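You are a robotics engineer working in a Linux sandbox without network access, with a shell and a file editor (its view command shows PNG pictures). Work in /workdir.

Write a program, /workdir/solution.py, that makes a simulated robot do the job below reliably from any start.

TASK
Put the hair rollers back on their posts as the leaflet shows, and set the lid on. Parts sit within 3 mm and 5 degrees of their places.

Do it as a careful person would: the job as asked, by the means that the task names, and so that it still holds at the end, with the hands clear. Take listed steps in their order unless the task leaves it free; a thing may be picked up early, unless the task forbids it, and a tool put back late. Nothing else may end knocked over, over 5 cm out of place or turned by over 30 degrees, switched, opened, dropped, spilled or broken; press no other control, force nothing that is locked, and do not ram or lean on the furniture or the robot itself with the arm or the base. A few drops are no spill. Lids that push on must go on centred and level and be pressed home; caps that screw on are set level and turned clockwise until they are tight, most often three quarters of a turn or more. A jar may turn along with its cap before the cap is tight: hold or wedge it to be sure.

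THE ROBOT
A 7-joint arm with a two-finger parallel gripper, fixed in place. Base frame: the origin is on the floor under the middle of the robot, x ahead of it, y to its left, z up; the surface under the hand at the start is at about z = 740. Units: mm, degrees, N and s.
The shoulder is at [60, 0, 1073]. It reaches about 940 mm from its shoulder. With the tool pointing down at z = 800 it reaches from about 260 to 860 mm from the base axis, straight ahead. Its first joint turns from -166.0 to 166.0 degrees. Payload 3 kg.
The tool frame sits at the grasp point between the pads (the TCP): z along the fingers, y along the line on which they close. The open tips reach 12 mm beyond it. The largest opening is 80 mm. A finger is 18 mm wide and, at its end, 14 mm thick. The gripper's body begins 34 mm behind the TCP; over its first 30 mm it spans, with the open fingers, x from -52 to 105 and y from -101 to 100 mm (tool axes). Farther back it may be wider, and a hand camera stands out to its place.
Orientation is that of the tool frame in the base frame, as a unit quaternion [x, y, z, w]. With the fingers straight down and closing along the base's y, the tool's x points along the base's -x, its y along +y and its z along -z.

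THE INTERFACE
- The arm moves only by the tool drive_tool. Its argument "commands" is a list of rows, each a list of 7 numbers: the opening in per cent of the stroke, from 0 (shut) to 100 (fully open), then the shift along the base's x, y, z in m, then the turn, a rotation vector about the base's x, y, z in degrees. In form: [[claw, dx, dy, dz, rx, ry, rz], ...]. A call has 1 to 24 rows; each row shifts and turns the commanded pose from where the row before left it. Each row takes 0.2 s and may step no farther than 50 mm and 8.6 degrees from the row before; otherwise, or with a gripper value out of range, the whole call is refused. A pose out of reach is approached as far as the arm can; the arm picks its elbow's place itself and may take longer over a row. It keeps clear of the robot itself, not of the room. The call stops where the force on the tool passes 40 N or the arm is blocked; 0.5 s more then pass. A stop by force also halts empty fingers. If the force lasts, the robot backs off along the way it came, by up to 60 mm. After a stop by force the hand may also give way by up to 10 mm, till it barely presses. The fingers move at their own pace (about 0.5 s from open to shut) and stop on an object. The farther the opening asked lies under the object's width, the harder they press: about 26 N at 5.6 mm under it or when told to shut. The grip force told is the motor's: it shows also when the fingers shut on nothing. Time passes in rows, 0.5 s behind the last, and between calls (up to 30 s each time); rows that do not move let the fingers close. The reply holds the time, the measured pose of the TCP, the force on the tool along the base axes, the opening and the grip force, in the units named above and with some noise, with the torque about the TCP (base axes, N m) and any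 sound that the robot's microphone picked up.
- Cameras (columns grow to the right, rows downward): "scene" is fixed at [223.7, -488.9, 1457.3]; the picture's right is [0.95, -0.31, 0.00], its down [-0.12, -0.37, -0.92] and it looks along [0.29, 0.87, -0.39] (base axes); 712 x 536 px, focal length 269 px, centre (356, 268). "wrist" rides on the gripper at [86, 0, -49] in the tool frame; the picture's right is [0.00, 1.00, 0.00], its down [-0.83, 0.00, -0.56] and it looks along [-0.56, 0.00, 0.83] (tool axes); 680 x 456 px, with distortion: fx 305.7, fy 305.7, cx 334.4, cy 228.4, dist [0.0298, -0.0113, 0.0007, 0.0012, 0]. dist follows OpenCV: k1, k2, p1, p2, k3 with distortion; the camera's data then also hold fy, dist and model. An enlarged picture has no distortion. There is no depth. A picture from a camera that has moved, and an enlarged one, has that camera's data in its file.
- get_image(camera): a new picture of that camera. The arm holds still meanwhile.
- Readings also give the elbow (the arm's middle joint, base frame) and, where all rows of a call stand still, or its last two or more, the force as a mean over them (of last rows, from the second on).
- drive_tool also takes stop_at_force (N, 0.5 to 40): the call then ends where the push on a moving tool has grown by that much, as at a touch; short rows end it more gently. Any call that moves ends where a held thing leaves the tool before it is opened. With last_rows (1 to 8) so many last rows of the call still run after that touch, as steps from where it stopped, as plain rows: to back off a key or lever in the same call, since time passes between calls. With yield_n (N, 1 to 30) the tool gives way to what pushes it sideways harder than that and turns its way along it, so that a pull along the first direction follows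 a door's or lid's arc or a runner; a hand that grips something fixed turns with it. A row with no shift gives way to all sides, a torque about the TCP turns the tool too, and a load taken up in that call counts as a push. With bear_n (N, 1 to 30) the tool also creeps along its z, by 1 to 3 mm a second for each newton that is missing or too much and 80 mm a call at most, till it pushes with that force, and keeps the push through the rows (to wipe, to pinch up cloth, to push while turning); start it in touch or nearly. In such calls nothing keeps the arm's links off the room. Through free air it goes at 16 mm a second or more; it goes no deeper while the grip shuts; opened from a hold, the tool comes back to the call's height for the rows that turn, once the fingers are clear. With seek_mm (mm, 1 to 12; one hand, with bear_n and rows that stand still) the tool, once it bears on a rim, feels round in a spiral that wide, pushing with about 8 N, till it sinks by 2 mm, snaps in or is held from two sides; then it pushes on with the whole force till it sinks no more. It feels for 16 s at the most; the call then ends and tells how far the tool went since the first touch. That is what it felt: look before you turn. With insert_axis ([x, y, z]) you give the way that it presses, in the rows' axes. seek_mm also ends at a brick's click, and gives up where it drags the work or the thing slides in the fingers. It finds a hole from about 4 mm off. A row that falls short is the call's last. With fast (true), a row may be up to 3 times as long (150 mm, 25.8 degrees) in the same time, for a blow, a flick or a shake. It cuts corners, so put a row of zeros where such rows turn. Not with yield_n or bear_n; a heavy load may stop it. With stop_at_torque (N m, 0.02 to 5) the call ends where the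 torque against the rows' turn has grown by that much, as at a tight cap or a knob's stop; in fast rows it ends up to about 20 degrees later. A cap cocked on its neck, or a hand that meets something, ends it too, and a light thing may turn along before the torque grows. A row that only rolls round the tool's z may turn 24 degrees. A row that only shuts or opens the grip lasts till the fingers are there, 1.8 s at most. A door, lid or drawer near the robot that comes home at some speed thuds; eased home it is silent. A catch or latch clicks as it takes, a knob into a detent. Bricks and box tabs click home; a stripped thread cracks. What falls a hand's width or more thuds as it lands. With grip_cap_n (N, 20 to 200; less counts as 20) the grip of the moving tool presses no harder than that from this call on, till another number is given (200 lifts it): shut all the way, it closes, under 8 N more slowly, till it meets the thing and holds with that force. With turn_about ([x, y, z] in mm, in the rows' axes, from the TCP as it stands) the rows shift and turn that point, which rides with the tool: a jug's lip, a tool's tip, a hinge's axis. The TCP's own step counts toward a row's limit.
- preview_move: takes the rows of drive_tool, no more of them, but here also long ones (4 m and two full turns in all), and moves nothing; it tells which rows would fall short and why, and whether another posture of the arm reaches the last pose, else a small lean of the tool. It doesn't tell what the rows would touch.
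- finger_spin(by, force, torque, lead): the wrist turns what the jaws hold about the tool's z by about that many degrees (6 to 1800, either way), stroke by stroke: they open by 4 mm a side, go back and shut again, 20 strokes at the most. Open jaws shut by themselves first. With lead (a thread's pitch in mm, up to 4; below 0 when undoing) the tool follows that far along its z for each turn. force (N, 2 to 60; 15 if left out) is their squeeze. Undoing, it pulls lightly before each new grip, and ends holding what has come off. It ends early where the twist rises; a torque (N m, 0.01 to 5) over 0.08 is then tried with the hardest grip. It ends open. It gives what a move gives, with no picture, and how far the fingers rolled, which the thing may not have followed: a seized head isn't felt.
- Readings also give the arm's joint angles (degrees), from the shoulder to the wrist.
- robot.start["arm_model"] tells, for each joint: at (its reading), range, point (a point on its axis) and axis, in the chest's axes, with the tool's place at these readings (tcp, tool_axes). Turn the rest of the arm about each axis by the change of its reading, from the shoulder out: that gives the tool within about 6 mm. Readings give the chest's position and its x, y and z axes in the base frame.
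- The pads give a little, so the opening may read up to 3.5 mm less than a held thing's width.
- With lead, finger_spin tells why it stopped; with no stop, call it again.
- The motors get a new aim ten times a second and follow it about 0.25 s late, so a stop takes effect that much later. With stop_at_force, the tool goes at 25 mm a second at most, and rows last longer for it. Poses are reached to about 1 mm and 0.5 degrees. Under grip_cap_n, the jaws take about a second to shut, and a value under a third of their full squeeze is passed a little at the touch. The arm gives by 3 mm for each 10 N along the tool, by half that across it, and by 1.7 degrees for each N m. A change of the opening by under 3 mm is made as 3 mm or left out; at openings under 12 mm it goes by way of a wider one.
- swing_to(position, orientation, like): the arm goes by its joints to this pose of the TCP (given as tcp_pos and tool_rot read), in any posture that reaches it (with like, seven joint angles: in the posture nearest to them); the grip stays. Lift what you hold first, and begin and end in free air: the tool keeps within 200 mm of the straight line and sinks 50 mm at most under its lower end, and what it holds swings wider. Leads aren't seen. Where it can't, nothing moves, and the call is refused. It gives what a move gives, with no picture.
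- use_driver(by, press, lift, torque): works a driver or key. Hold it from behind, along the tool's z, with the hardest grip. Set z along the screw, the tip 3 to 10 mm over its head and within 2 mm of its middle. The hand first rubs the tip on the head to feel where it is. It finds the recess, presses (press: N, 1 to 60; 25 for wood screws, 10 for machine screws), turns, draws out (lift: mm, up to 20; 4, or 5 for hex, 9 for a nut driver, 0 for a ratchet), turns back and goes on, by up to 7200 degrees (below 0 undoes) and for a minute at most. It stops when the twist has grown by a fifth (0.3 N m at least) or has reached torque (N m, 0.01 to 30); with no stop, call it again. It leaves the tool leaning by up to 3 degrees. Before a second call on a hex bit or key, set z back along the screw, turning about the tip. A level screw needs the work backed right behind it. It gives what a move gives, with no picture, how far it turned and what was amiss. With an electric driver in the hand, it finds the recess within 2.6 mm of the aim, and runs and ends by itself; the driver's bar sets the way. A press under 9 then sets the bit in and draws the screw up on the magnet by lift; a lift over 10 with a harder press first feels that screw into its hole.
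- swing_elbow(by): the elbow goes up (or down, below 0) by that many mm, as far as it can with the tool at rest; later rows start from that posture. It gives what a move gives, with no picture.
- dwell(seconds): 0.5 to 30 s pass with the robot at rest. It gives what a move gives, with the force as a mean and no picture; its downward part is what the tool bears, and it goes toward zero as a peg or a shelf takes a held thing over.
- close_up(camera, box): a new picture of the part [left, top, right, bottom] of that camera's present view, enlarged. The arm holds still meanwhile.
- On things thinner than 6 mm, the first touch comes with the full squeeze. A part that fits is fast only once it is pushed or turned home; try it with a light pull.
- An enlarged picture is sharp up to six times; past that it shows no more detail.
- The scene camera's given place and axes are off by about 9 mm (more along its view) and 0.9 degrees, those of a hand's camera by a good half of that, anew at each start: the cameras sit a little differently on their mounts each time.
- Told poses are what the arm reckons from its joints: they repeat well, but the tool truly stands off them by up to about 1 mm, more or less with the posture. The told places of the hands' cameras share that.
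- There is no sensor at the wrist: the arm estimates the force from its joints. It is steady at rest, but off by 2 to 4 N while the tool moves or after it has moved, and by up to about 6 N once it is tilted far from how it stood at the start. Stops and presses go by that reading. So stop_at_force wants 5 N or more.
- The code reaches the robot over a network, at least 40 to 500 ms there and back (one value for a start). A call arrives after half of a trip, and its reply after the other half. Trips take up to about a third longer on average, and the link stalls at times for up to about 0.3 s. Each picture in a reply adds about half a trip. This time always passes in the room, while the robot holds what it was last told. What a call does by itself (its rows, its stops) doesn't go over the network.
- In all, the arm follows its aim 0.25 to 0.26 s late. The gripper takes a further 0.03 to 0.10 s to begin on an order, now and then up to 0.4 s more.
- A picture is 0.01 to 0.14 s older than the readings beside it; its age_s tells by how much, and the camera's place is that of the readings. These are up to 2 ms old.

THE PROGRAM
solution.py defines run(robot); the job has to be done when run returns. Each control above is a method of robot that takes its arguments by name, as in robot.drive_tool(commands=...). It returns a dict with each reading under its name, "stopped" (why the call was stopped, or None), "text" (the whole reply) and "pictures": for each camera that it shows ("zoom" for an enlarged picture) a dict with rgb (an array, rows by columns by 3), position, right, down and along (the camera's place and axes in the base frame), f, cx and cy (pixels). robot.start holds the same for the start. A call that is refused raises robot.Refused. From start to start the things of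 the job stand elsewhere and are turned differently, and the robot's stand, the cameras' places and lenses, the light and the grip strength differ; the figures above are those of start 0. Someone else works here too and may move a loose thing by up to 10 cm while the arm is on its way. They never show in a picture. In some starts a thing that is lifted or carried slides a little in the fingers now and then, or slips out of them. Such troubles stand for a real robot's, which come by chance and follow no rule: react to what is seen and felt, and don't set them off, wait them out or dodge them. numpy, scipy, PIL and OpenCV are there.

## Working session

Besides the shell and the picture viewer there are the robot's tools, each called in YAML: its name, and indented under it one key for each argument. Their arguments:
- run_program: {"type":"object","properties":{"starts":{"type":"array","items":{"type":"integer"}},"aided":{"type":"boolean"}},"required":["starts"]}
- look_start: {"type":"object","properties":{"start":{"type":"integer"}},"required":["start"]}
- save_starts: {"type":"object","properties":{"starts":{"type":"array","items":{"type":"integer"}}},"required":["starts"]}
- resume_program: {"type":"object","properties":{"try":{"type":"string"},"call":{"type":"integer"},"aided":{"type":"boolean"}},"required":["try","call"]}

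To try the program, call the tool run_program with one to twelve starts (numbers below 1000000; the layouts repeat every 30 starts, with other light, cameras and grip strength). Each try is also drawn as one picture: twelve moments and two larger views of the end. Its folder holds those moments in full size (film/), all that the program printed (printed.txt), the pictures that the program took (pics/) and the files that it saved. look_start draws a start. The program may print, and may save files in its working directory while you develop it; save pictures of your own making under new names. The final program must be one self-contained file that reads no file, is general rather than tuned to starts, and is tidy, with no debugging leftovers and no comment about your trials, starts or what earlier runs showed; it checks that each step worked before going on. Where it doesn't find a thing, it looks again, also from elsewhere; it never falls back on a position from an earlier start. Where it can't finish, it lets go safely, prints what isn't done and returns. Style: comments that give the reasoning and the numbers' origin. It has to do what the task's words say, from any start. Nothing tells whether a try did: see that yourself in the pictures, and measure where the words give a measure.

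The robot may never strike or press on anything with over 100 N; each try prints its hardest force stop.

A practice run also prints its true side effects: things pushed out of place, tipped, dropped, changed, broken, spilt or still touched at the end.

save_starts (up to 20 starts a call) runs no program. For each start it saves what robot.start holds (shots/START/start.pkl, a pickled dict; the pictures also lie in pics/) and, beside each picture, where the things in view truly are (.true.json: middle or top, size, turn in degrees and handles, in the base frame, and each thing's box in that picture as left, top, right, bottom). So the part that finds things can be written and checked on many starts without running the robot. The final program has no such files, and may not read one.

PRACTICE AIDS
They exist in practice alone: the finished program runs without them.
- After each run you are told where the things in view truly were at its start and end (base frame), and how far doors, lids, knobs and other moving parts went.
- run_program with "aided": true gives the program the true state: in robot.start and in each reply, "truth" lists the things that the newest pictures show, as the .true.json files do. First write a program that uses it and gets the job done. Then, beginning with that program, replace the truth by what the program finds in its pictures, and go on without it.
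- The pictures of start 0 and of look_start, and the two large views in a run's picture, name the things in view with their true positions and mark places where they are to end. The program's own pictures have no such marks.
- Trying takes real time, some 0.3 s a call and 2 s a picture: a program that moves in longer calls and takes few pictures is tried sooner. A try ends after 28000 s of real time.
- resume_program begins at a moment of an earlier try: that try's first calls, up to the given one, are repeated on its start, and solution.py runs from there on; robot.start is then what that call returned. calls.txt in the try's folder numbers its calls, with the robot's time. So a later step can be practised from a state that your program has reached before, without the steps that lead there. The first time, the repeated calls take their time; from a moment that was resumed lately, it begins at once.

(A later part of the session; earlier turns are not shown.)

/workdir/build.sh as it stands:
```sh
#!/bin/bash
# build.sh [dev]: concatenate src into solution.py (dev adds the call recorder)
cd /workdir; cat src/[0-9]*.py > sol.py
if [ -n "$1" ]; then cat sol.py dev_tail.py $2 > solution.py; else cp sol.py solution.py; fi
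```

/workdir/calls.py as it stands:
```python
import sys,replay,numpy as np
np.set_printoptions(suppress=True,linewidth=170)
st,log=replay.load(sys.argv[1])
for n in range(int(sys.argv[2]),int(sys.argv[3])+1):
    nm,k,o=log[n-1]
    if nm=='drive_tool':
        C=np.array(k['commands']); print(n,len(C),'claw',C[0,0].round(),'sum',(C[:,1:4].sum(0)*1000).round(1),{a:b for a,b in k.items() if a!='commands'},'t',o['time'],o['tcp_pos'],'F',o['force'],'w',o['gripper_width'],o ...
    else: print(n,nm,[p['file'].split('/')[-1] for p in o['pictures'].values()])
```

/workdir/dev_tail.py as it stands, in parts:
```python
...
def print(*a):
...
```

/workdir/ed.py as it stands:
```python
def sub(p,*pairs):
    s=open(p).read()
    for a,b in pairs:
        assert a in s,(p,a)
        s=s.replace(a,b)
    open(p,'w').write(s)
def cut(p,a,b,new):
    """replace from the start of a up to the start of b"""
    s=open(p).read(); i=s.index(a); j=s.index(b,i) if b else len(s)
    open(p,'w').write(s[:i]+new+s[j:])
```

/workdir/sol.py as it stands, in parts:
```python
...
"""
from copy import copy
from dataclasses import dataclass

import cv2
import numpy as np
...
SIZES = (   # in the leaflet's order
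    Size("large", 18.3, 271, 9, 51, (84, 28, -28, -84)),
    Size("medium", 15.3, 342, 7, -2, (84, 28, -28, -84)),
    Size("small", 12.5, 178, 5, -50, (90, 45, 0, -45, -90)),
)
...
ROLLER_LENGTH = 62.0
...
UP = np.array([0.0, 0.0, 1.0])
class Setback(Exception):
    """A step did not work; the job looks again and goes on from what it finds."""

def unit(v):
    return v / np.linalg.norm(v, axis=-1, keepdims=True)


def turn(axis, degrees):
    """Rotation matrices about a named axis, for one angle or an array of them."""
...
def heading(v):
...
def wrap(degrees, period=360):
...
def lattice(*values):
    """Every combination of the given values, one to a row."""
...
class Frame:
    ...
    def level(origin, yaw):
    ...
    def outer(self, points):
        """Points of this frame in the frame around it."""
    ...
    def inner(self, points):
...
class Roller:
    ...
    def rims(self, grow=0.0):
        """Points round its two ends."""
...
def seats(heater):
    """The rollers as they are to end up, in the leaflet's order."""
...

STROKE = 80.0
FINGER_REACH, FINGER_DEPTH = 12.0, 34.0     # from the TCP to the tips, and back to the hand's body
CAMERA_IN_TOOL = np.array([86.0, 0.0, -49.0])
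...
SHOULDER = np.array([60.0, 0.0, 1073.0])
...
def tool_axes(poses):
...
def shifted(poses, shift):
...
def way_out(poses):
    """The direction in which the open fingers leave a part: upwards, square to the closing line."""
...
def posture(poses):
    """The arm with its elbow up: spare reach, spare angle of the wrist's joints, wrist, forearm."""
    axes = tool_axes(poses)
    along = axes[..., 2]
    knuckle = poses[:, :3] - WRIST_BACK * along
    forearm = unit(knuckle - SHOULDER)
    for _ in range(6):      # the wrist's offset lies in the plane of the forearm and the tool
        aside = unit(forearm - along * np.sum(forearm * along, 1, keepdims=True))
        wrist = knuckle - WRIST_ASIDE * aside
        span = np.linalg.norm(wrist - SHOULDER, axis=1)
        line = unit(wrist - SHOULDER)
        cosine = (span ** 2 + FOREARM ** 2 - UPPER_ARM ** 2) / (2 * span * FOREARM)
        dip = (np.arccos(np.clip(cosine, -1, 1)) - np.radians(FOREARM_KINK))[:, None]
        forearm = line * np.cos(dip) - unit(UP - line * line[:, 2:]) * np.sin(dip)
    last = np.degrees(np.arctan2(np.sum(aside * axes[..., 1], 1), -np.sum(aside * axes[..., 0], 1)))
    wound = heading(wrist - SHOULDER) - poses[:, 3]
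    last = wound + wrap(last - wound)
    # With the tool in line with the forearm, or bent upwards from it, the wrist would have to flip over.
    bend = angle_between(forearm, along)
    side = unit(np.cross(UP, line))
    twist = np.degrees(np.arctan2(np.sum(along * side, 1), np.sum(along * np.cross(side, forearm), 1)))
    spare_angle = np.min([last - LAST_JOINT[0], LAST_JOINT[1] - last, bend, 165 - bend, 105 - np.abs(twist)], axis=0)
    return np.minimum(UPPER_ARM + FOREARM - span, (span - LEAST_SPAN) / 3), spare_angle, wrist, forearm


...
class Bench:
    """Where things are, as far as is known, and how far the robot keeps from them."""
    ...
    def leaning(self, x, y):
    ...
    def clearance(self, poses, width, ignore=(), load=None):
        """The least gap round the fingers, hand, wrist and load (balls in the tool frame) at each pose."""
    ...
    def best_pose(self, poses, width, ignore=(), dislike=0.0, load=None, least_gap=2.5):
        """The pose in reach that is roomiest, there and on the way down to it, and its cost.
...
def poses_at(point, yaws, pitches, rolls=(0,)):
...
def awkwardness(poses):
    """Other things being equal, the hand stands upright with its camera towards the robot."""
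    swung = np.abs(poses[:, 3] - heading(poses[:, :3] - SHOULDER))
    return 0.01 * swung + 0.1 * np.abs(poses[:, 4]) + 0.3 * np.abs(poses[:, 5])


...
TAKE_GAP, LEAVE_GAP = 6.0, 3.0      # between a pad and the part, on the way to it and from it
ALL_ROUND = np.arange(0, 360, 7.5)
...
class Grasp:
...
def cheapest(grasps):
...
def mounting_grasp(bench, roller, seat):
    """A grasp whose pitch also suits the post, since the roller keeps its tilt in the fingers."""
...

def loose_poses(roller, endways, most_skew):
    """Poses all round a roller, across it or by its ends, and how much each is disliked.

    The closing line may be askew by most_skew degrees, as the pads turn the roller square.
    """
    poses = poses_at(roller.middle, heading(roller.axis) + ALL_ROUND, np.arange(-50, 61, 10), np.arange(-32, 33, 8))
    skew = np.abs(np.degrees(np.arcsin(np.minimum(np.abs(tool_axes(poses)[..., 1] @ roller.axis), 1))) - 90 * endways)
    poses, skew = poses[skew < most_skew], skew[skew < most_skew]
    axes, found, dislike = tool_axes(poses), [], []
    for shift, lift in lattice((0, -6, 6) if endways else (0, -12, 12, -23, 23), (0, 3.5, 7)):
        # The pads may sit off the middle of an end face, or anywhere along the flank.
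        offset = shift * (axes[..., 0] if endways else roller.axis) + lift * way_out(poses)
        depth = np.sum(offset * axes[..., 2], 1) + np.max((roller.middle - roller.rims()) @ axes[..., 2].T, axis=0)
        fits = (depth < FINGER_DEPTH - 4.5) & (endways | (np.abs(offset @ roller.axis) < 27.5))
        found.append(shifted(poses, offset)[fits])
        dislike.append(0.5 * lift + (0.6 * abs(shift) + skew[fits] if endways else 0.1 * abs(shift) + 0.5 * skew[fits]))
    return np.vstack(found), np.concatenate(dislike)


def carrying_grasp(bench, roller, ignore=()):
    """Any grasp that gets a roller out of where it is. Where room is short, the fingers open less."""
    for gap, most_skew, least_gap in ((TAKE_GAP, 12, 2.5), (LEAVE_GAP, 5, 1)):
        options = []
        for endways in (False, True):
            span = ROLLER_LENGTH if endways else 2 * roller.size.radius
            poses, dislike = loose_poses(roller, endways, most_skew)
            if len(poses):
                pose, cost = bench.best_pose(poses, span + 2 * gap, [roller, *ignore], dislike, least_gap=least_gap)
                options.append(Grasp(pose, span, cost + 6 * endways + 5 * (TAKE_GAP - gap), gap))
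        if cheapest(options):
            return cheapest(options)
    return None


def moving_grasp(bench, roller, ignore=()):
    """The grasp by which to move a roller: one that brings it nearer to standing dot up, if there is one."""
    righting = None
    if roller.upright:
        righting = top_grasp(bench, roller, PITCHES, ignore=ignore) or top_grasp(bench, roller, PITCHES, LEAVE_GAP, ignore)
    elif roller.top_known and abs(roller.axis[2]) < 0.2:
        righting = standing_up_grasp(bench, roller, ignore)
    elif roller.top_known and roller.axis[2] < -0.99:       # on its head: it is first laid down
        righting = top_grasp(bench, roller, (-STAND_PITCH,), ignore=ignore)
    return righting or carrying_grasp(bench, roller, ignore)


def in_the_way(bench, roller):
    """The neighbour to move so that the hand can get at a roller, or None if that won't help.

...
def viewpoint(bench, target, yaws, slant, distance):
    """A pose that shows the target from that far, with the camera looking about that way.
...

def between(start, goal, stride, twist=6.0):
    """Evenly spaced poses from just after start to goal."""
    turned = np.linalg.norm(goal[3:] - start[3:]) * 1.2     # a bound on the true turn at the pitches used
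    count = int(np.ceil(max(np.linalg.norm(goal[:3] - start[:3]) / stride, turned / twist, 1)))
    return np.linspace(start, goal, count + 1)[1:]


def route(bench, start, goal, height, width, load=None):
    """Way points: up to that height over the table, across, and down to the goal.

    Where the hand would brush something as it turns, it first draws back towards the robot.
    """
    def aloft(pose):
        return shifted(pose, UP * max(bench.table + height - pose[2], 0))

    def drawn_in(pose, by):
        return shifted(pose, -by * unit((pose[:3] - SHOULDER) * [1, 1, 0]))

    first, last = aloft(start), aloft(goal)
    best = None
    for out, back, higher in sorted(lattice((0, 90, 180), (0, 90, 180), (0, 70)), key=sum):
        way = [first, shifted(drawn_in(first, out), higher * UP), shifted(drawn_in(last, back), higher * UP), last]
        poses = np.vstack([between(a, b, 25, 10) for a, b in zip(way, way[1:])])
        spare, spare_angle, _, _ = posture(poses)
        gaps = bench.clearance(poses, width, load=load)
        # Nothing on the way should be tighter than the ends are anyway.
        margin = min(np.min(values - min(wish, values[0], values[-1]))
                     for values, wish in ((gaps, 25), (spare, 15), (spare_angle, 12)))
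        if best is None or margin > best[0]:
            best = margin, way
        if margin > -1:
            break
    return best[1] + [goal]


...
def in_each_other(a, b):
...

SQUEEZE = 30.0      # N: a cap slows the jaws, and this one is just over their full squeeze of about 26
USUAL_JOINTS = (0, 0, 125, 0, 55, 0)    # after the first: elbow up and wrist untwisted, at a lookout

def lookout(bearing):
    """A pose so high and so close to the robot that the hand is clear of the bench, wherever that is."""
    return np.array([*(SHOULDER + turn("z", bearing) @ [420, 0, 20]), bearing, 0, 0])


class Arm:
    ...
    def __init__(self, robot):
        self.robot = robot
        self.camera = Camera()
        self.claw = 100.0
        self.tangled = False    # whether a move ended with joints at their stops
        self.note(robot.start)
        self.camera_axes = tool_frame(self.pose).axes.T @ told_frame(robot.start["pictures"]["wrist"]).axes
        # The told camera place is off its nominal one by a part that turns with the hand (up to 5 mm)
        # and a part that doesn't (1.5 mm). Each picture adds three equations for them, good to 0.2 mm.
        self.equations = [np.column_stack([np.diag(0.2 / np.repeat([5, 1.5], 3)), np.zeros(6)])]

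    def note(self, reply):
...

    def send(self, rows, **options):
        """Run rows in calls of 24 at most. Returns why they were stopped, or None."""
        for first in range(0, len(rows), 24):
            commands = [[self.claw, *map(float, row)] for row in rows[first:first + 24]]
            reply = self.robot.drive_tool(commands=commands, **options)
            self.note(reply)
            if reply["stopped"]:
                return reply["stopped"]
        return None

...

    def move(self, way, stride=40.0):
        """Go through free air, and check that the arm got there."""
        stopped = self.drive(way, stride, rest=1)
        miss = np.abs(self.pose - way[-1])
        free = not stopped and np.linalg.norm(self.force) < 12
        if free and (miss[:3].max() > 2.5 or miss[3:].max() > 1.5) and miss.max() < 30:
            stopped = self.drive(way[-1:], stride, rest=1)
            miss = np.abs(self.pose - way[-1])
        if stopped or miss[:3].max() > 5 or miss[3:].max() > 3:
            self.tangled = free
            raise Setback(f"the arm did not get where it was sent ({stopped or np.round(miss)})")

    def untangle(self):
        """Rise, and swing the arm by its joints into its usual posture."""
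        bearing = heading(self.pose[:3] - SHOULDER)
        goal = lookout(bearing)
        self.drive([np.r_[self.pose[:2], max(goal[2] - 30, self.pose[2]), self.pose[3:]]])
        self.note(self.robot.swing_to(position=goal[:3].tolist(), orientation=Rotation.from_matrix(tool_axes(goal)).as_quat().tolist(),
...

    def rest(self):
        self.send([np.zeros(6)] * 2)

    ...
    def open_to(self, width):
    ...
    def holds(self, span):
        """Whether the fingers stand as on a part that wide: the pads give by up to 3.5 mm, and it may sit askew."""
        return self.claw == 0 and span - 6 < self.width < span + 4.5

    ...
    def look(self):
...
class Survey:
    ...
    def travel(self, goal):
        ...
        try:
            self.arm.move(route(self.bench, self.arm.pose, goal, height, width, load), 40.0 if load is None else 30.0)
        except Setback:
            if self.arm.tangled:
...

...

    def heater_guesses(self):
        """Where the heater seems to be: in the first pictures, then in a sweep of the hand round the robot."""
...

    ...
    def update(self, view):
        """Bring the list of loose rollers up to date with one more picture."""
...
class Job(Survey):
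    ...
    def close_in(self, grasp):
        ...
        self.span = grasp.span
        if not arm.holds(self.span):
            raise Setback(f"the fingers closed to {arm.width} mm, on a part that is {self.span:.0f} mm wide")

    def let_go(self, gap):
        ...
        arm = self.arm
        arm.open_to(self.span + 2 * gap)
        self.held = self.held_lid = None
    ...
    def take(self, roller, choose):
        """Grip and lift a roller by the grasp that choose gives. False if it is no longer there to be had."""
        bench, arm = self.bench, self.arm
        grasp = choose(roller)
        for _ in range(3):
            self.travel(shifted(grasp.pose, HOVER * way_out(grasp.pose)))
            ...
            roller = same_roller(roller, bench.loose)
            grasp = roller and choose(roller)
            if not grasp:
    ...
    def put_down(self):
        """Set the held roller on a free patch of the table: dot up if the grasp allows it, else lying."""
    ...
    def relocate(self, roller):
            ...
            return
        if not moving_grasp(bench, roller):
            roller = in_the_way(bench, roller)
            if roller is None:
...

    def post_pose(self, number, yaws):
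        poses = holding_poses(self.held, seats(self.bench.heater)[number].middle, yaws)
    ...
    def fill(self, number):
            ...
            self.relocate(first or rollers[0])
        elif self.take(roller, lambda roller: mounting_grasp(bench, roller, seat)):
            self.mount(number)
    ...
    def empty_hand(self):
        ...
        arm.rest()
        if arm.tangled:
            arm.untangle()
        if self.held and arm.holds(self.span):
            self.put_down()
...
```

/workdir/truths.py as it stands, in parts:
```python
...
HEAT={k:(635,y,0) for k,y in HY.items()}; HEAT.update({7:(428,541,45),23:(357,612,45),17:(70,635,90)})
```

```bash
cd /workdir; cat src/40_view.py | sed -n 1,380p
```

```text
# ---------------------------------------------------------------------------------
# Pictures
# ---------------------------------------------------------------------------------


class Camera:
    """What is learnt about one camera: its colour cast and how it really sits on its mount."""

    def __init__(self):
        self.drift = np.zeros(3)    # the part of the told place's error that stays put in the base frame
        self.error = np.zeros(6)    # the part that turns with the camera, as a nudge of the told pose
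        self.gains = np.ones(3, np.float32)

    def balance(self, rgb):
        """Take the many nearly grey pixels (table, walls) to be grey."""
        pixels = rgb.reshape(-1, 3).astype(np.float32)
        high, low = pixels.max(1), pixels.min(1)
        grey = pixels[(high - low < 0.25 * high) & (high > np.median(high)) & (high < 245)]
        if len(grey):
            self.gains = 1 / np.median(grey / grey.mean(1, keepdims=True), axis=0)


def told_frame(picture):
    axes = np.column_stack([picture["right"], picture["down"], picture["along"]])
    return Frame(np.array(picture["position"], float), Rotation.from_matrix(axes).as_matrix())


class View:
    """One picture with its geometry."""

    def __init__(self, picture, camera, tool=None):
        self.camera, self.tool = camera, tool
        self.told = told_frame(picture)
        self.rgb = picture["rgb"].astype(np.float32) * camera.gains
        self.grey = self.rgb.mean(2)
        self.redness = self.rgb[..., 0] - self.rgb[..., 2]      # all three kinds of roller are much bluer than the dot
        self.focal = np.array([picture["f"], picture.get("fy", picture["f"])])
        self.centre = np.array([picture["cx"], picture["cy"]]) - 0.5    # pixel indices count from a pixel's middle
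        self.lens = np.array(picture.get("dist", np.zeros(5)), float)
        self.open = np.ones(self.grey.shape, np.float32)    # 0 where the hand or its load is in the way
        self.hue, self.saturation, self.value = cv2.split(cv2.cvtColor(self.rgb, cv2.COLOR_RGB2HSV))

    @property
    def frame(self):
        return Frame(self.told.origin - self.camera.drift, self.told.axes).nudged(self.camera.error)

    def distort(self, xy):
        k1, k2, p1, p2, k3 = self.lens
        x, y = xy[..., 0], xy[..., 1]
        r2 = np.minimum(x * x + y * y, 2.5)     # the lens model holds only about the field of view
        radial = 1 + r2 * (k1 + r2 * (k2 + r2 * k3))
        return np.stack([x * radial + 2 * p1 * x * y + p2 * (r2 + 2 * x * x),
                         y * radial + p1 * (r2 + 2 * y * y) + 2 * p2 * x * y], -1)

    def project(self, points):
        local = self.frame.inner(points)
        xy = np.clip(local[..., :2] / np.maximum(local[..., 2:], 1e-3), -20, 20)
        return self.distort(xy) * self.focal + self.centre

    def rays(self, pixels):
        seen = (np.asarray(pixels, float) - self.centre) / self.focal
        xy = seen
        for _ in range(5):
            xy = xy + seen - self.distort(xy)
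        return unit(np.concatenate([xy, np.ones_like(xy[..., :1])], -1) @ self.frame.axes.T)

    def on_level(self, pixels, z):
        rays, eye = self.rays(pixels), self.frame.origin
        return eye + rays * (z - eye[2]) / np.minimum(rays[..., 2:], -1e-3)

    def sample(self, image, points):
        """The image's values where the points appear; 0 outside the picture."""
        pixels = self.project(points).astype(np.float32)
        shape = pixels.shape[:-1]
        pixels = pixels.reshape(-1, shape[-1], 2)
        return cv2.remap(np.float32(image), pixels, None, cv2.INTER_LINEAR).reshape(shape)

    def sees(self, points):
        return self.sample(self.open, np.atleast_2d(points)) > 0.99

    def shadow(self, points):
        """The pixels covered by the convex hull of the points."""
        mask = np.zeros(self.grey.shape, np.uint8)
        corners = np.round(self.project(points) * 8).astype(np.int32)
        cv2.fillConvexPoly(mask, cv2.convexHull(corners), 1, shift=3)
        return mask > 0

    def hide(self, points):
        self.open[self.shadow(points)] = 0

    def unmasked(self):
        view = copy(self)
        view.open = np.ones_like(self.open)
        return view

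    def hide_fingers(self, width):
        """Mask the fingers, tips and shanks apart, with 3 mm to spare."""
        for side in (-1, 1):
            tip = lattice((-12, 12), (-1, 17), (-11, 13))
            shank = np.vstack([lattice((-13, 13), (4, 18), (-9,)), lattice((-14, 14), (2, 30), (-28, -38))])
            for part in (tip, shank):
                self.hide(self.tool.outer((part + [0, width / 2, 0]) * [1, side, 1]))

    def coloured(self, size):
        """The pixels that have a roller size's colour.

        Hues keep within about 6 degrees of their own. The dark deck and the lid share
        the purple hue, but their saturation stays under 0.2.
        """
        off = np.abs(wrap(self.hue - size.hue))
        return (off < 15) & (self.saturation > (0.24 if size is SIZES[0] else 0.17)) & (self.value > 25)

    def any_roller(self):
        return np.any([self.coloured(size) for size in SIZES], axis=0)

    def tint(self, size):
        """How much of that colour each pixel has. Being linear, it keeps blurred edges in place."""
        pure = cv2.cvtColor(np.float32([[[size.hue, 1, 1]]]), cv2.COLOR_HSV2RGB)[0, 0]
        pure = unit(pure - pure.mean())
        aside = np.cross(pure, unit(np.ones(3))).astype(np.float32)
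        return np.maximum(self.rgb @ pure - np.abs(self.rgb @ aside), 0)


def level_grid(centre, half, step):
    """A square of points on the level of centre; its first index runs along x."""
    ticks = np.arange(-half, half + step / 2, step)
    return centre + lattice(ticks, ticks, (0,)).reshape(len(ticks), len(ticks), 3)


def edge_offsets(view, image, points, outward, reach, least_step):
    """Look across an outline for the steepest fall of the image.

    Returns how far out from each point it lies, and whether it is a clear edge.
    """
    ticks = np.linspace(-reach - 1, reach + 1, 61)
    lines = points[:, None] + ticks[:, None] * outward[:, None]
    pixel = np.linalg.norm(points.mean(0) - view.frame.origin) / view.focal[0]
    blur = max(0.7 * pixel / (ticks[1] - ticks[0]), 1)
    profile = view.sample(image, lines)
    fall = -gaussian_filter1d(profile, blur, axis=1, order=1, mode="nearest")
    best = np.clip(fall.argmax(1), 1, len(ticks) - 2)
    rows = np.arange(len(points))
    before, peak, after = (fall[rows, best + k] for k in (-1, 0, 1))
    between = np.clip(0.5 * (before - after) / np.minimum(before - 2 * peak + after, -1e-9), -1, 1)
    offsets = ticks[best] + between * (ticks[1] - ticks[0])
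    step = peak * 4 * pixel / (ticks[1] - ticks[0])     # the camera spreads an edge over some four pixels
    return offsets, (step > least_step) & (np.abs(offsets) < reach) & view.sees(lines[:, ::15]).all(1)


def fit_outline(frame, traces, give, reaches, least_step):
    """Move a frame until a thing's outline lies on the edges in the pictures.

    Each trace is (view, image, outline). outline(eye) gives, in that frame and for a camera at
    eye, points of the outline, its direction there, and a vector to the side where the image is
    lower. give is how far each of the six nudges is trusted to be off. Returns the frame and
    the share of the outline in sight that then lies on edges.
    """
    total = np.zeros(6)
    for reach in reaches:
        slopes, offsets, in_view = [], [], 0
        for view, image, outline in traces:
            eye = frame.inner(view.frame.origin)
            points, tangents, sides = outline(eye)
            outward = unit(np.cross(points - eye, tangents))
            outward *= np.sign(np.sum(outward * sides, 1, keepdims=True))
            offset, clear = edge_offsets(view, image, frame.outer(points), outward @ frame.axes.T, reach, least_step)
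            slopes.append(np.hstack([outward, np.radians(np.cross(points, outward))])[clear])
            offsets.append(offset[clear])
            in_view += view.sees(frame.outer(points)).sum()
        slopes, offsets = np.vstack(slopes), np.concatenate(offsets)
        step, stiffness = np.zeros(6), 1 / np.square(give)
        for scale in (reach, reach / 2, reach / 4, reach / 6):     # stray edges count less and less
            weight = 1 / (1 + ((offsets - slopes @ step) / scale) ** 2) ** 2
            step = np.linalg.solve(slopes.T * weight @ slopes + np.diag(stiffness),
                                   slopes.T @ (weight * offsets) - stiffness * total)
        frame, total = frame.nudged(step), total + step
    return frame, np.sum(np.abs(offsets) < reaches[-1] / 2) / max(in_view, 12)


def rectangle(half, count, corner):
    """Points along a level rectangle's sides, short of its corners, with tangents and outward normals."""
    points, normals = [], []
    for axis in (0, 1):
        for sign in (-1, 1):
            side, normal = np.zeros((count, 3)), np.zeros((count, 3))
            side[:, axis], normal[:, axis] = sign * half[axis], sign
            side[:, 1 - axis] = np.linspace(-1, 1, count) * (half[1 - axis] - corner)
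            points.append(side)
            normals.append(normal)
    normals = np.vstack(normals)
    return np.vstack(points), np.cross(UP, normals), normals


def block_outline(half, low, high, count, corner):
    """The outline of a block from above: the foot of the sides that face the eye, else their top."""
    def outline(eye):
        points, tangents, normals = rectangle(half, count, corner)
        points[:, 2] = np.where(np.sum((eye - points) * normals, 1) > 0, low, high)
        return points, tangents, normals
    return outline


# ---------------------------------------------------------------------------------
# The heater
# ---------------------------------------------------------------------------------


def spot_heater(view, centre, half, least):
    """Search a square of the table for a dark deck in a light rim. Returns a frame, or None.

    The match is 1 if all four sides are plain to see, and 0.5 at most if the posts hide one.
    """
    step = 4.0
    grid = level_grid(np.array([centre[0], centre[1], TABLE_GUESS + RIM_HEIGHT + 2]), half + 160, step)
    light = cv2.GaussianBlur(np.log(view.sample(view.grey, grid) + 8), (0, 0), 0.7)
    seen = np.float32(view.sees(grid))
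    rim, _, normals = rectangle(DECK_HALF + 4, 9, 15)
    cells, pad = len(grid) - 80, 40

    def at(image, offset):
        i, j = np.round(offset[:2] / step).astype(int) + pad
        return image[i:i + cells, j:j + cells]

    best, found = 0.0, None
    for yaw in range(0, 180, 3):
        axes, sides = turn("z", yaw), np.zeros((4, cells, cells), np.float32)
        for number, (point, normal) in enumerate(zip(rim @ axes.T, normals @ axes.T)):
            inside = point - 14 * normal
            sides[number // 9] += np.clip(at(light, point) - at(light, inside), 0, 0.6) * at(seen, point) * at(seen, inside)
        score = (sides.mean(0) + sides.min(0)) / (2 * 9 * 0.6)
        i, j = np.unravel_index(score.argmax(), score.shape)
        if score[i, j] > best:
            best, found = score[i, j], Frame.level([*grid[i + pad, j + pad, :2], TABLE_GUESS], yaw)
    return found if best > least else None


def fit_heater(heater, views, reaches, height_give=0.01):
    """Refine the heater's frame on the edge of its dark deck. Returns it and the share of the edge found."""
    outline = block_outline(DECK_HALF, RIM_HEIGHT, DECK_HEIGHT - 1, 20, 12)     # its upper edge is eased
    give = (10, 10, height_give, 1e-3, 1e-3, 5)
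    return fit_outline(heater, [(view, -view.grey, outline) for view in views], give, reaches, 25)


def posts_fit(heater, views):
    """How well the pictures bear out this way round of the heater: a post's tip is lighter than all round it."""
    steps = []
    for view in views:
        for seat in seats(heater):
            tip = seat.foot + UP * (POST_HEIGHT - DECK_HEIGHT)
            points = tip + np.vstack([ring(1), ring(seat.size.post_radius + 2)])
            if view.sees(points).all():
                inside, around = np.log(view.sample(view.grey, points) + 8).reshape(2, -1)
                steps.append(np.clip(inside.mean() - np.median(around), -0.3, 0.3))
    return np.sum(steps)


# ---------------------------------------------------------------------------------
# Rollers
# ---------------------------------------------------------------------------------


def find_dot(view, near):
    """The middle of a red dot on the level of a point within 3 mm of it, or None."""
    for _ in range(3):
        patch = level_grid(near, 8, 0.25)
        if not view.sees(patch).all():
            return None
        red, far = view.sample(view.redness, patch), np.linalg.norm(patch - near, axis=2)
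        around, peak = np.median(red[(far > 6) & (far < 8)]), np.percentile(red[far < 4], 90)
        if peak < max(around + 15, 25):
            return None
        weight = np.clip(((red - around) / (peak - around) - 0.3) / 0.4, 0, 1) * (far < 6.5)
        near = np.tensordot(weight, patch, 2) / weight.sum()
    radius = np.sqrt(weight.sum() / np.pi) * 0.25
    return near if 0.65 < radius / DOT_RADIUS < 1.4 else None


def has_top(view, size, dot):
    """Whether a disc of that size's colour lies round the dot."""
    points = dot + np.vstack([ring(7), ring(size.radius - 3)])
    # A lamp's glare can pale a top, so here the hue alone decides.
    fits = (np.abs(wrap(view.hue - size.hue)) < 20) & (view.saturation > 0.1)
    return view.sample(fits, points).mean() > 0.85


def upright_rollers(view, bench, foot_level):
    """The rollers that stand dot up with their feet on that level."""
    grid = level_grid(bench.site.outer([30, -60, foot_level + ROLLER_LENGTH]), 520, 1.5)
    red = view.sample(view.redness, grid)
    spots = cv2.GaussianBlur(red, (0, 0), 1.2) - cv2.GaussianBlur(red, (0, 0), 3.5)
    near = np.linalg.norm(grid - view.frame.origin, axis=2) < 480      # farther off a dot is under 4 pixels wide
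    found = []
    for place in grid[(spots == maximum_filter(spots, 9)) & (spots > 6) & (red > 20) & near]:
        sizes = [size for size in SIZES if has_top(view, size, place)] if bench.on_table(place) else []
        dot = find_dot(view, place) if sizes else None
        if dot is not None:
            found.append(Roller(sizes[0], dot - UP * ROLLER_LENGTH / 2, UP))
    return found


def roller_outline(size):
    """A roller's outline in its own frame: an arc at each end and the body's two flanks."""
    def outline(eye):
        towards, graze = np.arctan2(eye[1], eye[0]), np.arccos(min(size.radius / np.hypot(*eye[:2]), 1))
        points, tangents = [], []
        for end in (-1, 1):
            face_seen = end * unit(eye - UP * end * ROLLER_LENGTH / 2)[2] > 0.18    # a grazed face mirrors grey
            span = np.pi - graze if face_seen else graze
            angle = towards + np.pi * face_seen + np.linspace(-0.9, 0.9, 17) * span
            out = np.column_stack([np.cos(angle), np.sin(angle), 0 * angle])
            points.append(out * (size.radius - 0.2) + UP * end * (ROLLER_LENGTH / 2 - 0.2))    # its edges are eased
            tangents.append(np.cross(UP, out))
        for side in (-1, 1):
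            out = np.tile([np.cos(towards + side * graze), np.sin(towards + side * graze), 0], (11, 1))
            points.append(out * (size.radius - RIB_DEPTH) + np.linspace(-17, 15, 11)[:, None] * UP)
            tangents.append(np.tile(UP, (11, 1)))
        points, tangents = np.vstack(points), np.vstack(tangents)
        rays, middle_ray = unit(points - eye), unit(-eye)
        # Seen from near the axis, the nearer end hides the thinner flanks.
        to_end = np.abs(np.sign(eye[2]) * (ROLLER_LENGTH / 2 - CAP_LENGTH) - points[:, 2])
        passing = to_end * np.hypot(rays[:, 0], rays[:, 1]) / np.maximum(np.abs(rays[:, 2]), 1e-6)
        shown = (np.abs(tangents[:, 2]) < 0.5) | (np.hypot(passing, size.radius - RIB_DEPTH) > size.radius)
        return points[shown], tangents[shown], (rays - middle_ray * (rays @ middle_ray)[:, None])[shown]
    return outline


def fit_roller(roller, views, give, reaches):
    """Refine a roller on its coloured outline. Returns it and the share of the outline found."""
    traces = [(view, view.tint(roller.size), roller_outline(roller.size)) for view in views]
    frame, found = fit_outline(roller.frame(), traces, give, reaches, 10)
    return Roller(roller.size, frame.origin, frame.axes[:, 2], roller.top_known), found


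def dot_outline(_eye):
    rim = ring(DOT_RADIUS, 16)
    return rim + UP * ROLLER_LENGTH / 2, np.cross(UP, rim), rim


def fit_held(held, view):
    """Where a roller (in the tool frame) now is in the fingers, and the share of its outline found.

    One picture shows only the direction in which each end lies. That is enough for the two ways
    in which a roller gives between the pads: it swings about them, and it slides along its axis.
    """
    def in_grip(outline):
        def placed(eye):
            points, tangents, sides = outline(own.inner(eye))
            return own.outer(points), tangents @ own.axes.T, sides @ own.axes.T
        return placed

    endways = abs(held.axis[1]) > 0.7
    grip = Frame(np.zeros(3), turn("y", 0 if endways else np.degrees(np.arctan2(held.axis[0], held.axis[2]))))
    own = grip.inverse() @ held.frame()
    view = view.unmasked()      # the camera lies in the plane midway between the pads, so they hide none of it
    traces = [(view, view.tint(held.size), in_grip(roller_outline(held.size)))]
    if held.top_known and unit(CAMERA_IN_TOOL - held.top) @ held.axis > 0.2:
        traces.append((view, view.redness, in_grip(dot_outline)))
    give = (20 if endways else 0.3, 0.3, 20, 0.05, 40, 0.05)
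    best, best_found = held, -1
    for slide, swing in lattice((0, -6, 6), (0, -10, 10, -22, 22)):
        guess = (view.tool @ grip).nudged(np.array([0, 0, slide, 0, swing, 0]))
        moved, found = fit_outline(guess, traces, give, (4, 3, 2, 1.5, 1.5, 2), 6)
        if found > best_found + 0.1:    # small moves are the likelier, so a larger one has to fit clearly better
            best, best_found = held.moved(view.tool.inverse() @ moved @ grip.inverse()), found
        if best_found > 0.85:
            break
    return best, best_found


def other_rollers(view, bench, known):
    """Rollers that lie or stand on their heads: coloured patches that the known ones leave unexplained."""
    spare = view.open > 0
    for roller in known:
        spare &= ~view.shadow(roller.rims(1.5))
    found = []
    for size in SIZES:
        mask = cv2.morphologyEx(np.uint8(view.coloured(size) & spare), cv2.MORPH_OPEN, np.ones((3, 3)))
        count, labels, stats, centres = cv2.connectedComponentsWithStats(mask)
        for label in range(1, count):
            middle = view.on_level(centres[label], bench.table + size.radius)
```

```bash
cd /workdir; cp -r src src_033; python - <<'E'
from ed import *
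# ---- previews and routes
cut('src/60_arm.py','    def send(self','    def move(self','''    def rows(self, way, stride, twist=6.0):
        """The way from here in even steps, each a shift in m and a rotation vector."""
        poses = [self.pose]
        for goal in way:
            if np.abs(goal - poses[-1]).max() > 0.05:
                poses.extend(between(poses[-1], np.asarray(goal), stride, twist))
        poses = np.array(poses)
        axes = tool_axes(poses)
        turns = [Rotation.from_matrix(b @ a.T).as_rotvec(degrees=True) for a, b in zip(axes, axes[1:])]
        return [np.r_[step / 1000, turned] for step, turned in zip(np.diff(poses[:, :3], axis=0), turns)]

    def commands(self, rows):
        return [[self.claw, *map(float, row)] for row in rows]

    def can_go(self, way):
        """Whether the arm would follow the way. Only the robot knows its own body and where its elbow will go."""
        coarser = (self.rows(way, 40 * factor, 6 * factor) for factor in (1, 2, 4, 8, 16))
        rows = next(rows for rows in coarser if len(rows) <= MOST_ROWS)
        return not rows or "fall short" not in self.robot.preview_move(commands=self.commands(rows))["text"]

    def send(self, rows, **options):
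        """Run any number of rows. Returns why they were stopped, or None."""
        for first in range(0, len(rows), MOST_ROWS):
            reply = self.robot.drive_tool(commands=self.commands(rows[first:first + MOST_ROWS]), **options)
            self.note(reply)
            if reply["stopped"]:
                return reply["stopped"]
        return None

    def drive(self, way, stride=40.0, rest=0, **options):
        """Go through the way points. Returns why the arm was stopped, or None."""
        return self.send(self.rows(way, stride) + [np.zeros(6)] * rest, **options)

''')
cut('src/60_arm.py','    def untangle(self','    def rest(self','''    def untangle(self, bearing):
        """Rise, and swing the arm by its joints into its usual posture, here or else towards that bearing."""
        here = heading(self.pose[:3] - SHOULDER)
        self.drive([np.r_[self.pose[:2], max(lookout(here)[2] - 30, self.pose[2]), self.pose[3:]]])
        for bearing, radius in lattice((here, (here + bearing) / 2, bearing), (480, 420, 560)):
            goal = lookout(bearing, radius)
            orientation = Rotation.from_matrix(tool_axes(goal)).as_quat()
            with suppress(self.robot.Refused):
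                self.note(self.robot.swing_to(position=goal[:3].tolist(), orientation=orientation.tolist(),
                                              like=[float(bearing), *USUAL_JOINTS]))
                return

''')
sub('src/60_arm.py',
 ('''        self.tangled = False    # whether a move ended with joints at their stops
''',''),
 ('''            self.tangled = free
''',''),
 ('def lookout(bearing):','def lookout(bearing, radius=420.0):'),
 ('@ [420, 0, 20])','@ [radius, 0, 20])'),
 ('SQUEEZE = 30.0 ','MOST_ROWS = 24      # in one call\nSQUEEZE = 30.0 '))
sub('src/10_parts.py',('from copy import copy','from contextlib import suppress\nfrom copy import copy'),('from dataclasses import dataclass\n','from dataclasses import dataclass\nfrom itertools import islice\n'))
sub('src/35_grasp.py',('def between(start, goal, stride, twist=6.0):','def between(start, goal, stride, twist):'))
cut('src/35_grasp.py','def route(',None,'''def routes(bench, start, goal, height, width, load=None):
    """Lists of way points, the most direct first: up to that height over the table, across, and down to the goal.

    The detours draw the hand towards the robot or away from it while it turns, or stand it upright,
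    which keeps the wrist from flipping over. If every one is tight somewhere, only the roomiest is given.
    """
    def aloft(pose):
        return shifted(pose, UP * max(bench.table + height - pose[2], 0))

    def detour(pose, inwards, higher, upright):
        pose = shifted(pose, higher * UP - inwards * unit((pose[:3] - SHOULDER) * [1, 1, 0]))
        return np.r_[pose[:4], 0, 0] if upright else pose

    first, last = aloft(start), aloft(goal)
    best, best_margin = None, -np.inf
    detours = lattice((0, 90, -100, 180), (0, 90, -100, 180), (0, 70), (0, 60))
    for out, back, higher, upright in sorted(detours, key=lambda sizes: np.abs(sizes).sum()):
        way = [first, detour(first, out, higher, upright), detour(last, back, higher, upright), last]
        poses = np.vstack([between(a, b, 25, 10) for a, b in zip(way, way[1:])])
        spare, spare_angle, _, _ = posture(poses)
        gaps = bench.clearance(poses, width, load=load)
        # Nothing on the way should be tighter than the ends are anyway.
        margin = min(np.min(values - min(wish, values[0], values[-1]))
                     for values, wish in ((gaps, 25), (spare, 15), (spare_angle, 12)))
        if margin > best_margin:
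            best, best_margin = way, margin
        if margin > -1:
            yield way + [goal]
    if best_margin <= -1:
        yield best + [goal]


''')
cut('src/80_survey.py','        try:\n            self.arm.move(route','    def heater_guesses','''        for tangled in (False, True):
            if tangled:     # many turns of the hand can leave the elbow far aside, and a joint at its stop
                self.arm.untangle(heading(self.bench.site.origin - SHOULDER))
            ways = islice(routes(self.bench, self.arm.pose, goal, height, width, load), 12)
            way = next(filter(self.arm.can_go, ways), None)
            if way:
                return self.arm.move(way, 40.0 if load is None else 30.0)
        self.bench.snags.append(goal)
        raise OutOfReach("the arm finds no way to where it is needed")

    def look_at(self, target, yaws, slant, distance):
        """A view of the target from about there, or None if the hand can't get there."""
        for farther in (0, 40, -30):
            pose = viewpoint(self.bench, target, yaws, slant, distance + farther)
            if pose is not None:
                with suppress(OutOfReach):
                    self.travel(pose)
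                    return self.arm.look()
        return None

''')
sub('src/10_parts.py',('''

def unit(v):''','''

class OutOfReach(Setback):
    """The arm can't get to a pose, and has not tried to."""


def unit(v):'''))
sub('src/85_job.py',('''        if arm.tangled:
            arm.untangle()
''',''))
sub('src/30_plan.py',('''    # With the tool in line with the forearm, or bent upwards from it, the wrist would have to flip over.
''','''    # With the tool nearly in line with the forearm, or bent upwards from it, the wrist would flip over.
'''),('LAST_JOINT[1] - last, bend, 165','LAST_JOINT[1] - last, bend - 10, 165'),
('''    return 0.01 * swung + 0.1''','''    wound = np.maximum(swung - 120, 0)      # beyond this the arm takes part of the turn by swinging its elbow aside
    return 0.01 * swung + 0.08 * wound + 0.1'''))
E
cat > t_map.py <<'E'
import sys,importlib,time,numpy as np
S=importlib.import_module(sys.argv[1]); globals().update(vars(S))
from truths import HEAT
rng=np.random.default_rng(1)
def case(b,zone):
    sz=SIZES[rng.integers(3)]; a=rng.uniform(0,360); ax=turn('z',a)[:,0]; g=rng.uniform(0,25)
    ext=lambda k: 31*abs(ax[k])+sz.radius*abs(ax[1-k])+g
    p={'stand':(rng.uniform(-70,150),-391+ext(1)),'collar':(rng.uniform(-150,-70),-391+ext(1)),'leaf':(210-ext(0),rng.uniform(-230,0)),
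       'hside':(rng.uniform(-93,93),-125-ext(1)),'hfront':(-93-ext(0),rng.uniform(-125,125)),'hback':(93+ext(0),rng.uniform(-125,125)),
       'far':(rng.uniform(170,280),rng.uniform(-380,-250)),'front':(rng.uniform(-335,-240),rng.uniform(-380,0)),'past':(rng.uniform(-260,-170),rng.uniform(-480,-380))}[zone]
    return Roller(sz,b.site.outer([*p,sz.radius]),b.site.axes@ax)
for zone in sys.argv[2:]:
    bad=[];N=0;t=time.time(); wide=0
    for s in (0,1,3,15,7,23,17):
        x,y,a=HEAT[s]; b=Bench(Frame.level([x,y,740],a)); b.leaflet=b.leaning(210,0); b.lid=b.site@Frame.level([0,240,0],0)
        for k in range(6):
            r=case(b,zone); b.loose=[r]; b.filled=set(range(rng.integers(0,4)+(0,4,8)[SIZES.index(r.size)])); N+=1
            g=moving_grasp(b,r) or in_the_way(b,r)
            wide+=getattr(g,'gap',0)>7
            if not g: bad.append(f'{s}{r.size.name[0]}{b.site.inner(r.middle)[:2].round().astype(int)}{wrap(heading(b.site.axes.T@r.axis),180):.0f}')
    print(zone,len(bad),'/',N,'wide',wide,f'{time.time()-t:.0f}s',' '.join(bad[:9]),flush=True)
E
./build.sh dev; cp sol.py sol_a.py; (python t_map.py sol_a stand collar leaf hside > v/m1.txt &  python t_map.py sol_a hfront hback far front past > v/m2.txt; wait); cat v/m1.txt v/m2.txt
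```

```text
stand 0 / 42 wide 0 11s 
collar 0 / 42 wide 0 8s 
leaf 1 / 42 wide 0 6s 15m[166 -35]58
hside 0 / 42 wide 0 9s 
hfront 0 / 42 wide 0 10s 
hback 11 / 42 wide 0 14s 0s[141 114]-65 1s[138  63]68 3l[140  96]62 3s[115  32]-83 3m[147  35]-9 15s[128 106]50 15s[133   3]-7 15m[151  78]-41 23m[140  62]-41
far 20 / 42 wide 0 8s 0l[ 276 -291]-19 1s[ 254 -379]85 3m[ 269 -376]-71 3m[ 198 -374]-43 15s[ 260 -291]-68 7m[ 263 -301]71 7s[ 263 -312]-75 7s[ 259 -323]22 7l[ 220 -369]-63
front 0 / 42 wide 0 2s 
past 0 / 42 wide 0 5s 
```

```bash
cd /workdir; python - <<'E'
from ed import *
cut('src/35_grasp.py','def loose_poses(','def moving_grasp(','''def loose_poses(roller, endways, most_skew):
    """Poses all round a roller, across it or by its ends, and how much each is disliked.

    The closing line may be askew by most_skew degrees, as the pads turn the roller square.
    """
    poses = poses_at(roller.middle, heading(roller.axis) + ALL_ROUND, np.arange(-50, 61, 10), np.arange(-32, 33, 8))
    skew = np.abs(np.degrees(np.arcsin(np.minimum(np.abs(tool_axes(poses)[..., 1] @ roller.axis), 1))) - 90 * endways)
    poses, skew = poses[skew < most_skew], skew[skew < most_skew]
    axes, found, dislike = tool_axes(poses), [], []
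    for shift, lift in lattice((0, -6, 6) if endways else (0, -12, 12, -23, 23), (0, 3.5, 7)):
        # The pads may sit off the middle of an end face, or anywhere along the flank where both meet it.
        offset = shift * (axes[..., 0] if endways else roller.axis) + lift * way_out(poses)
        depth = np.sum(offset * axes[..., 2], 1) + np.max((roller.middle - roller.rims()) @ axes[..., 2].T, axis=0)
        outermost = np.abs(offset @ roller.axis) + (roller.size.radius + 3) * np.tan(np.radians(skew))
        fits = (depth < FINGER_DEPTH - 4.5) & (endways | (outermost < 28.5))
        found.append(shifted(poses, offset)[fits])
        dislike.append(0.5 * lift + (0.6 * abs(shift) + skew[fits] if endways else 0.1 * abs(shift) + 0.5 * skew[fits]))
    return np.vstack(found), np.concatenate(dislike)


def carrying_grasp(bench, roller, ignore=(), desperate=True):
    """Any grasp that gets a roller out of where it is.

    Where room is short the fingers open less. As a last resort they close well askew, and open wider for that.
    """
    tiers = [(12, TAKE_GAP, 2.5), (5, LEAVE_GAP, 1)]
    for skew in (25, 42) * desperate:
        slant = np.radians(skew)
        tiers.append((skew, 2 + roller.size.radius * (1 / np.cos(slant) - 1) + FINGER_WIDTH / 2 * np.tan(slant), 1))
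    for tier, (most_skew, gap, least_gap) in enumerate(tiers):
        options = []
        for endways in (False, True) if gap <= TAKE_GAP else (False,):
            span = ROLLER_LENGTH if endways else 2 * roller.size.radius
            poses, dislike = loose_poses(roller, endways, most_skew)
            if len(poses):
                pose, cost = bench.best_pose(poses, span + 2 * gap, [roller, *ignore], dislike, least_gap=least_gap)
                options.append(Grasp(pose, span, cost + 6 * endways + 15 * tier, gap))
        if cheapest(options):
            return cheapest(options)
    return None


''')
sub('src/30_plan.py',('STROKE = 80.0\n','STROKE, FINGER_WIDTH = 80.0, 18.0\n'))
E
./build.sh dev; cp sol.py sol_b.py; (python t_map.py sol_b stand collar leaf hside > v/m1.txt &  python t_map.py sol_b hfront hback far front past > v/m2.txt; wait); cat v/m1.txt v/m2.txt
python - <<'E'
from sol import *
np.set_printoptions(suppress=True)
b=Bench(Frame.level([635,430,740],0)); b.leaflet=b.leaning(210,0); b.filled=set(range(12))
r=Roller(SIZES[2],np.array([572.5,53.8,752.5]),unit(np.array([-.85,-.53,0]))); b.loose=[r]
print(moving_grasp(b,r))
E
```

```text
stand 0 / 42 wide 0 11s 
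collar 0 / 42 wide 0 8s 
leaf 0 / 42 wide 1 6s 
hside 0 / 42 wide 0 10s 
hfront 0 / 42 wide 0 9s 
hback 6 / 42 wide 7 18s 0s[141 114]-65 3l[140  96]62 3s[115  32]-83 15s[128 106]50 15s[133   3]-7 15m[151  78]-41
far 16 / 42 wide 4 11s 15s[ 260 -291]-68 7m[ 263 -301]71 7s[ 263 -312]-75 7s[ 259 -323]22 7l[ 220 -369]-63 7l[ 205 -365]80 23l[ 245 -323]-36 23m[ 256 -357]-30 23s[ 231 -303]61
front 0 / 42 wide 0 3s 
past 0 / 42 wide 0 5s 
Grasp(pose=array([562.28423523,  48.42443508, 759.43187648, 181.94475278,
        10.        ,   8.        ]), span=25.0, cost=np.float64(107.70912542716397), gap=np.float64(14.42404551876026))
```

```bash
cd /workdir; python - <<'E'
from ed import *
cut('src/35_grasp.py','def carrying_grasp(','def moving_grasp(','''def carrying_grasp(bench, roller, ignore=()):
    """Any square grasp that gets a roller out of where it is. Where room is short, the fingers open less."""
    for gap, most_skew, least_gap in ((TAKE_GAP, 12, 2.5), (LEAVE_GAP, 5, 1)):
        options = []
        for endways in (False, True):
            span = ROLLER_LENGTH if endways else 2 * roller.size.radius
            poses, dislike = loose_poses(roller, endways, most_skew)
            if len(poses):
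                pose, cost = bench.best_pose(poses, span + 2 * gap, [roller, *ignore], dislike, least_gap=least_gap)
                options.append(Grasp(pose, span, cost + 6 * endways + 5 * (TAKE_GAP - gap), gap))
        if cheapest(options):
            return cheapest(options)
    return None


def skewed_grasp(bench, roller):
    """For a roller in a corner: the fingers close well askew across it, and open that much wider."""
    radius = roller.size.radius
    for skew in (25, 42):
        slant = np.radians(skew)
        gap = 2 + radius * (1 / np.cos(slant) - 1) + FINGER_WIDTH / 2 * np.tan(slant)
        poses, dislike = loose_poses(roller, False, skew)
        pose, cost = bench.best_pose(poses, 2 * (radius + gap), [roller], dislike, least_gap=1)
        if pose is not None:
            return Grasp(pose, 2 * radius, cost, gap)
    return None


''')
cut('src/85_job.py','''        if not moving_grasp(bench, roller):
''','    def post_pose','''        choose = moving_grasp
        if not choose(bench, roller):
            neighbour = in_the_way(bench, roller)
            if neighbour not in bench.loose and skewed_grasp(bench, roller):
                choose = skewed_grasp
            elif neighbour is None:
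                raise Setback("the hand can't get at a roller")
            else:
                roller = neighbour
            if roller not in bench.loose:
                bench.filled -= {number for number, seat in enumerate(seats(bench.heater)) if in_each_other(roller, seat)}
                bench.loose.append(roller)
        if self.take(roller, choose):
            self.put_down()

''')
sub('src/85_job.py',
('''        grasp = choose(roller)
''','''        grasp = choose(bench, roller)
'''),
('grasp = roller and choose(roller)','grasp = roller and choose(bench, roller)'),
('self.take(roller, lambda roller: mounting_grasp(bench, roller, seat))','self.take(roller, partial(mounting_grasp, seat=seat))'),
('''        if not arm.holds(self.span):
            raise Setback(f"the fingers closed''','''        # The part may sit askew between the pads, the more so where they have closed askew.
        if not arm.holds(self.span) or arm.width > self.span + 4.5 + 2 * max(grasp.gap - TAKE_GAP, 0):
            raise Setback(f"the fingers closed'''),
('arm.open_to(self.span + 2 * gap)','arm.open_to(max(self.span, arm.width - 1.5) + 2 * gap)'),
)
sub('src/60_arm.py',('''        """Whether the fingers stand as on a part that wide: the pads give by up to 3.5 mm, and it may sit askew."""
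        return self.claw == 0 and span - 6 < self.width < span + 4.5''','''        """Whether the shut fingers stand as on a part that wide; their pads give by up to 3.5 mm."""
        return self.claw == 0 and self.width > span - 6'''))
sub('src/10_parts.py',('from itertools','from functools import partial\nfrom itertools'))
E
./build.sh dev; grep -n "holds" src/*.py; python -m pyflakes sol.py 2>&1 | head
```

```text
src/35_grasp.py:161:    x, y, z = held.axis * [-1, 1, -1]       # as the hand holds it with all angles zero
src/40_view.py:50:        r2 = np.minimum(x * x + y * y, 2.5)     # the lens model holds only about the field of view
src/60_arm.py:127:    def holds(self, span):
src/85_job.py:35:        if not arm.holds(self.span) or arm.width > self.span + 4.5 + 2 * max(grasp.gap - TAKE_GAP, 0):
src/85_job.py:76:        if not self.arm.holds(self.span):
src/85_job.py:238:        if not self.arm.holds(self.span):
src/85_job.py:316:        if self.held and arm.holds(self.span):
src/85_job.py:318:        elif self.held_lid and arm.holds(self.span):
src/85_job.py:352:        if arm.holds(self.span):
python3.13: No module named pyflakes
```

```bash
cd /workdir; cat > dev_resume.py <<'E'
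_full=run
def run(robot):
    class R:
        def __getattr__(s,n): return getattr(robot,n)
    r=R(); r.start=dict(robot.drive_tool(commands=[[100,0,0,0,0,0,0]]*3))
    r.start['pictures']={c:robot.get_image(camera=c)['pictures'][c] for c in ('scene','wrist')}
    _full(r)
E
./build.sh dev dev_resume.py; python calls.py 033_start111 664 672 | cut -c1-150; python calls.py 033_start108 414 421 | cut -c1-150
```

```text
664 4 claw 0.0 sum [ -0.4   0.1 -18.6] {} t 1551.7 [584.3, 385.8, 892.3] F [0.3, -0.5, 1.8] w 24.8 28.1 
665 14 claw 0.0 sum [  0.6  -0.2 -58.7] {'stop_at_force': 10.0} t 1555.2 [584.5, 385.9, 835.6] F [0.7, -0.4, 6.0] w 24.8 27.7 
666 2 claw 39.0 sum [0. 0. 0.] {} t 1556.9 [584.4, 385.8, 835.5] F [1.4, -0.1, 1.9] w 30.6 0.0 
667 7 claw 39.0 sum [-0.1  0.1 65. ] {} t 1559.1 [584.3, 385.5, 897.7] F [0.4, -0.2, 0.5] w 30.6 0.0 
668 2 claw 39.0 sum [-0.   0.4  2.8] {} t 1560.2 [585.3, 385.9, 900.9] F [0.7, -0.7, 1.1] w 30.6 0.1 
669 get_image ['726_wrist.png']
670 2 claw 100.0 sum [0. 0. 0.] {} t 1563.2 [585.4, 385.9, 900.9] F [0.7, -0.5, 1.0] w 79.9 0.0 
671 10 claw 100.0 sum [-44.5 259.2 113.6] {} t 1565.9 [539.3, 645.8, 1014.4] F [1.1, 0.0, 1.8] w 79.9 0.1 
672 get_image ['729_wrist.png']
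414 5 claw 0.0 sum [ 0.1  0.  30. ] {} t 998.7 [736.1, 112.2, 787.5] F [1.4, -2.5, -0.3] w 25.4 26.9 
415 6 claw 0.0 sum [  0.    0.  137.3] {} t 1000.6 [735.7, 112.3, 924.3] F [1.2, -0.6, -0.4] w 25.4 26.6 
416 get_image ['466_wrist.png']
417 24 claw 0.0 sum [ 34.7 -49.9 -27.9] {} t 1006.6 [772.3, 61.7, 896.7] F [-1.0, -1.3, 1.7] w 25.4 26.8 
418 19 claw 0.0 sum [ -1.7   0.6 -80.4] {'stop_at_force': 8.0} t 1011.1 [770.0, 61.4, 816.1] F [0.2, -0.1, 1.6] w 25.4 26.2 
419 get_image ['470_wrist.png']
420 24 claw 0.0 sum [-117.4   20.   108.9] {} t 1017.2 [652.2, 83.3, 924.4] F [0.1, -0.7, -0.5] w 25.4 26.4 
421 3 claw 0.0 sum [ 29.7   4.1 -27.5] {} t 1018.1 [651.9, 83.3, 924.1] F [0.5, -0.9, -0.4] w 25.4 26.8 
```

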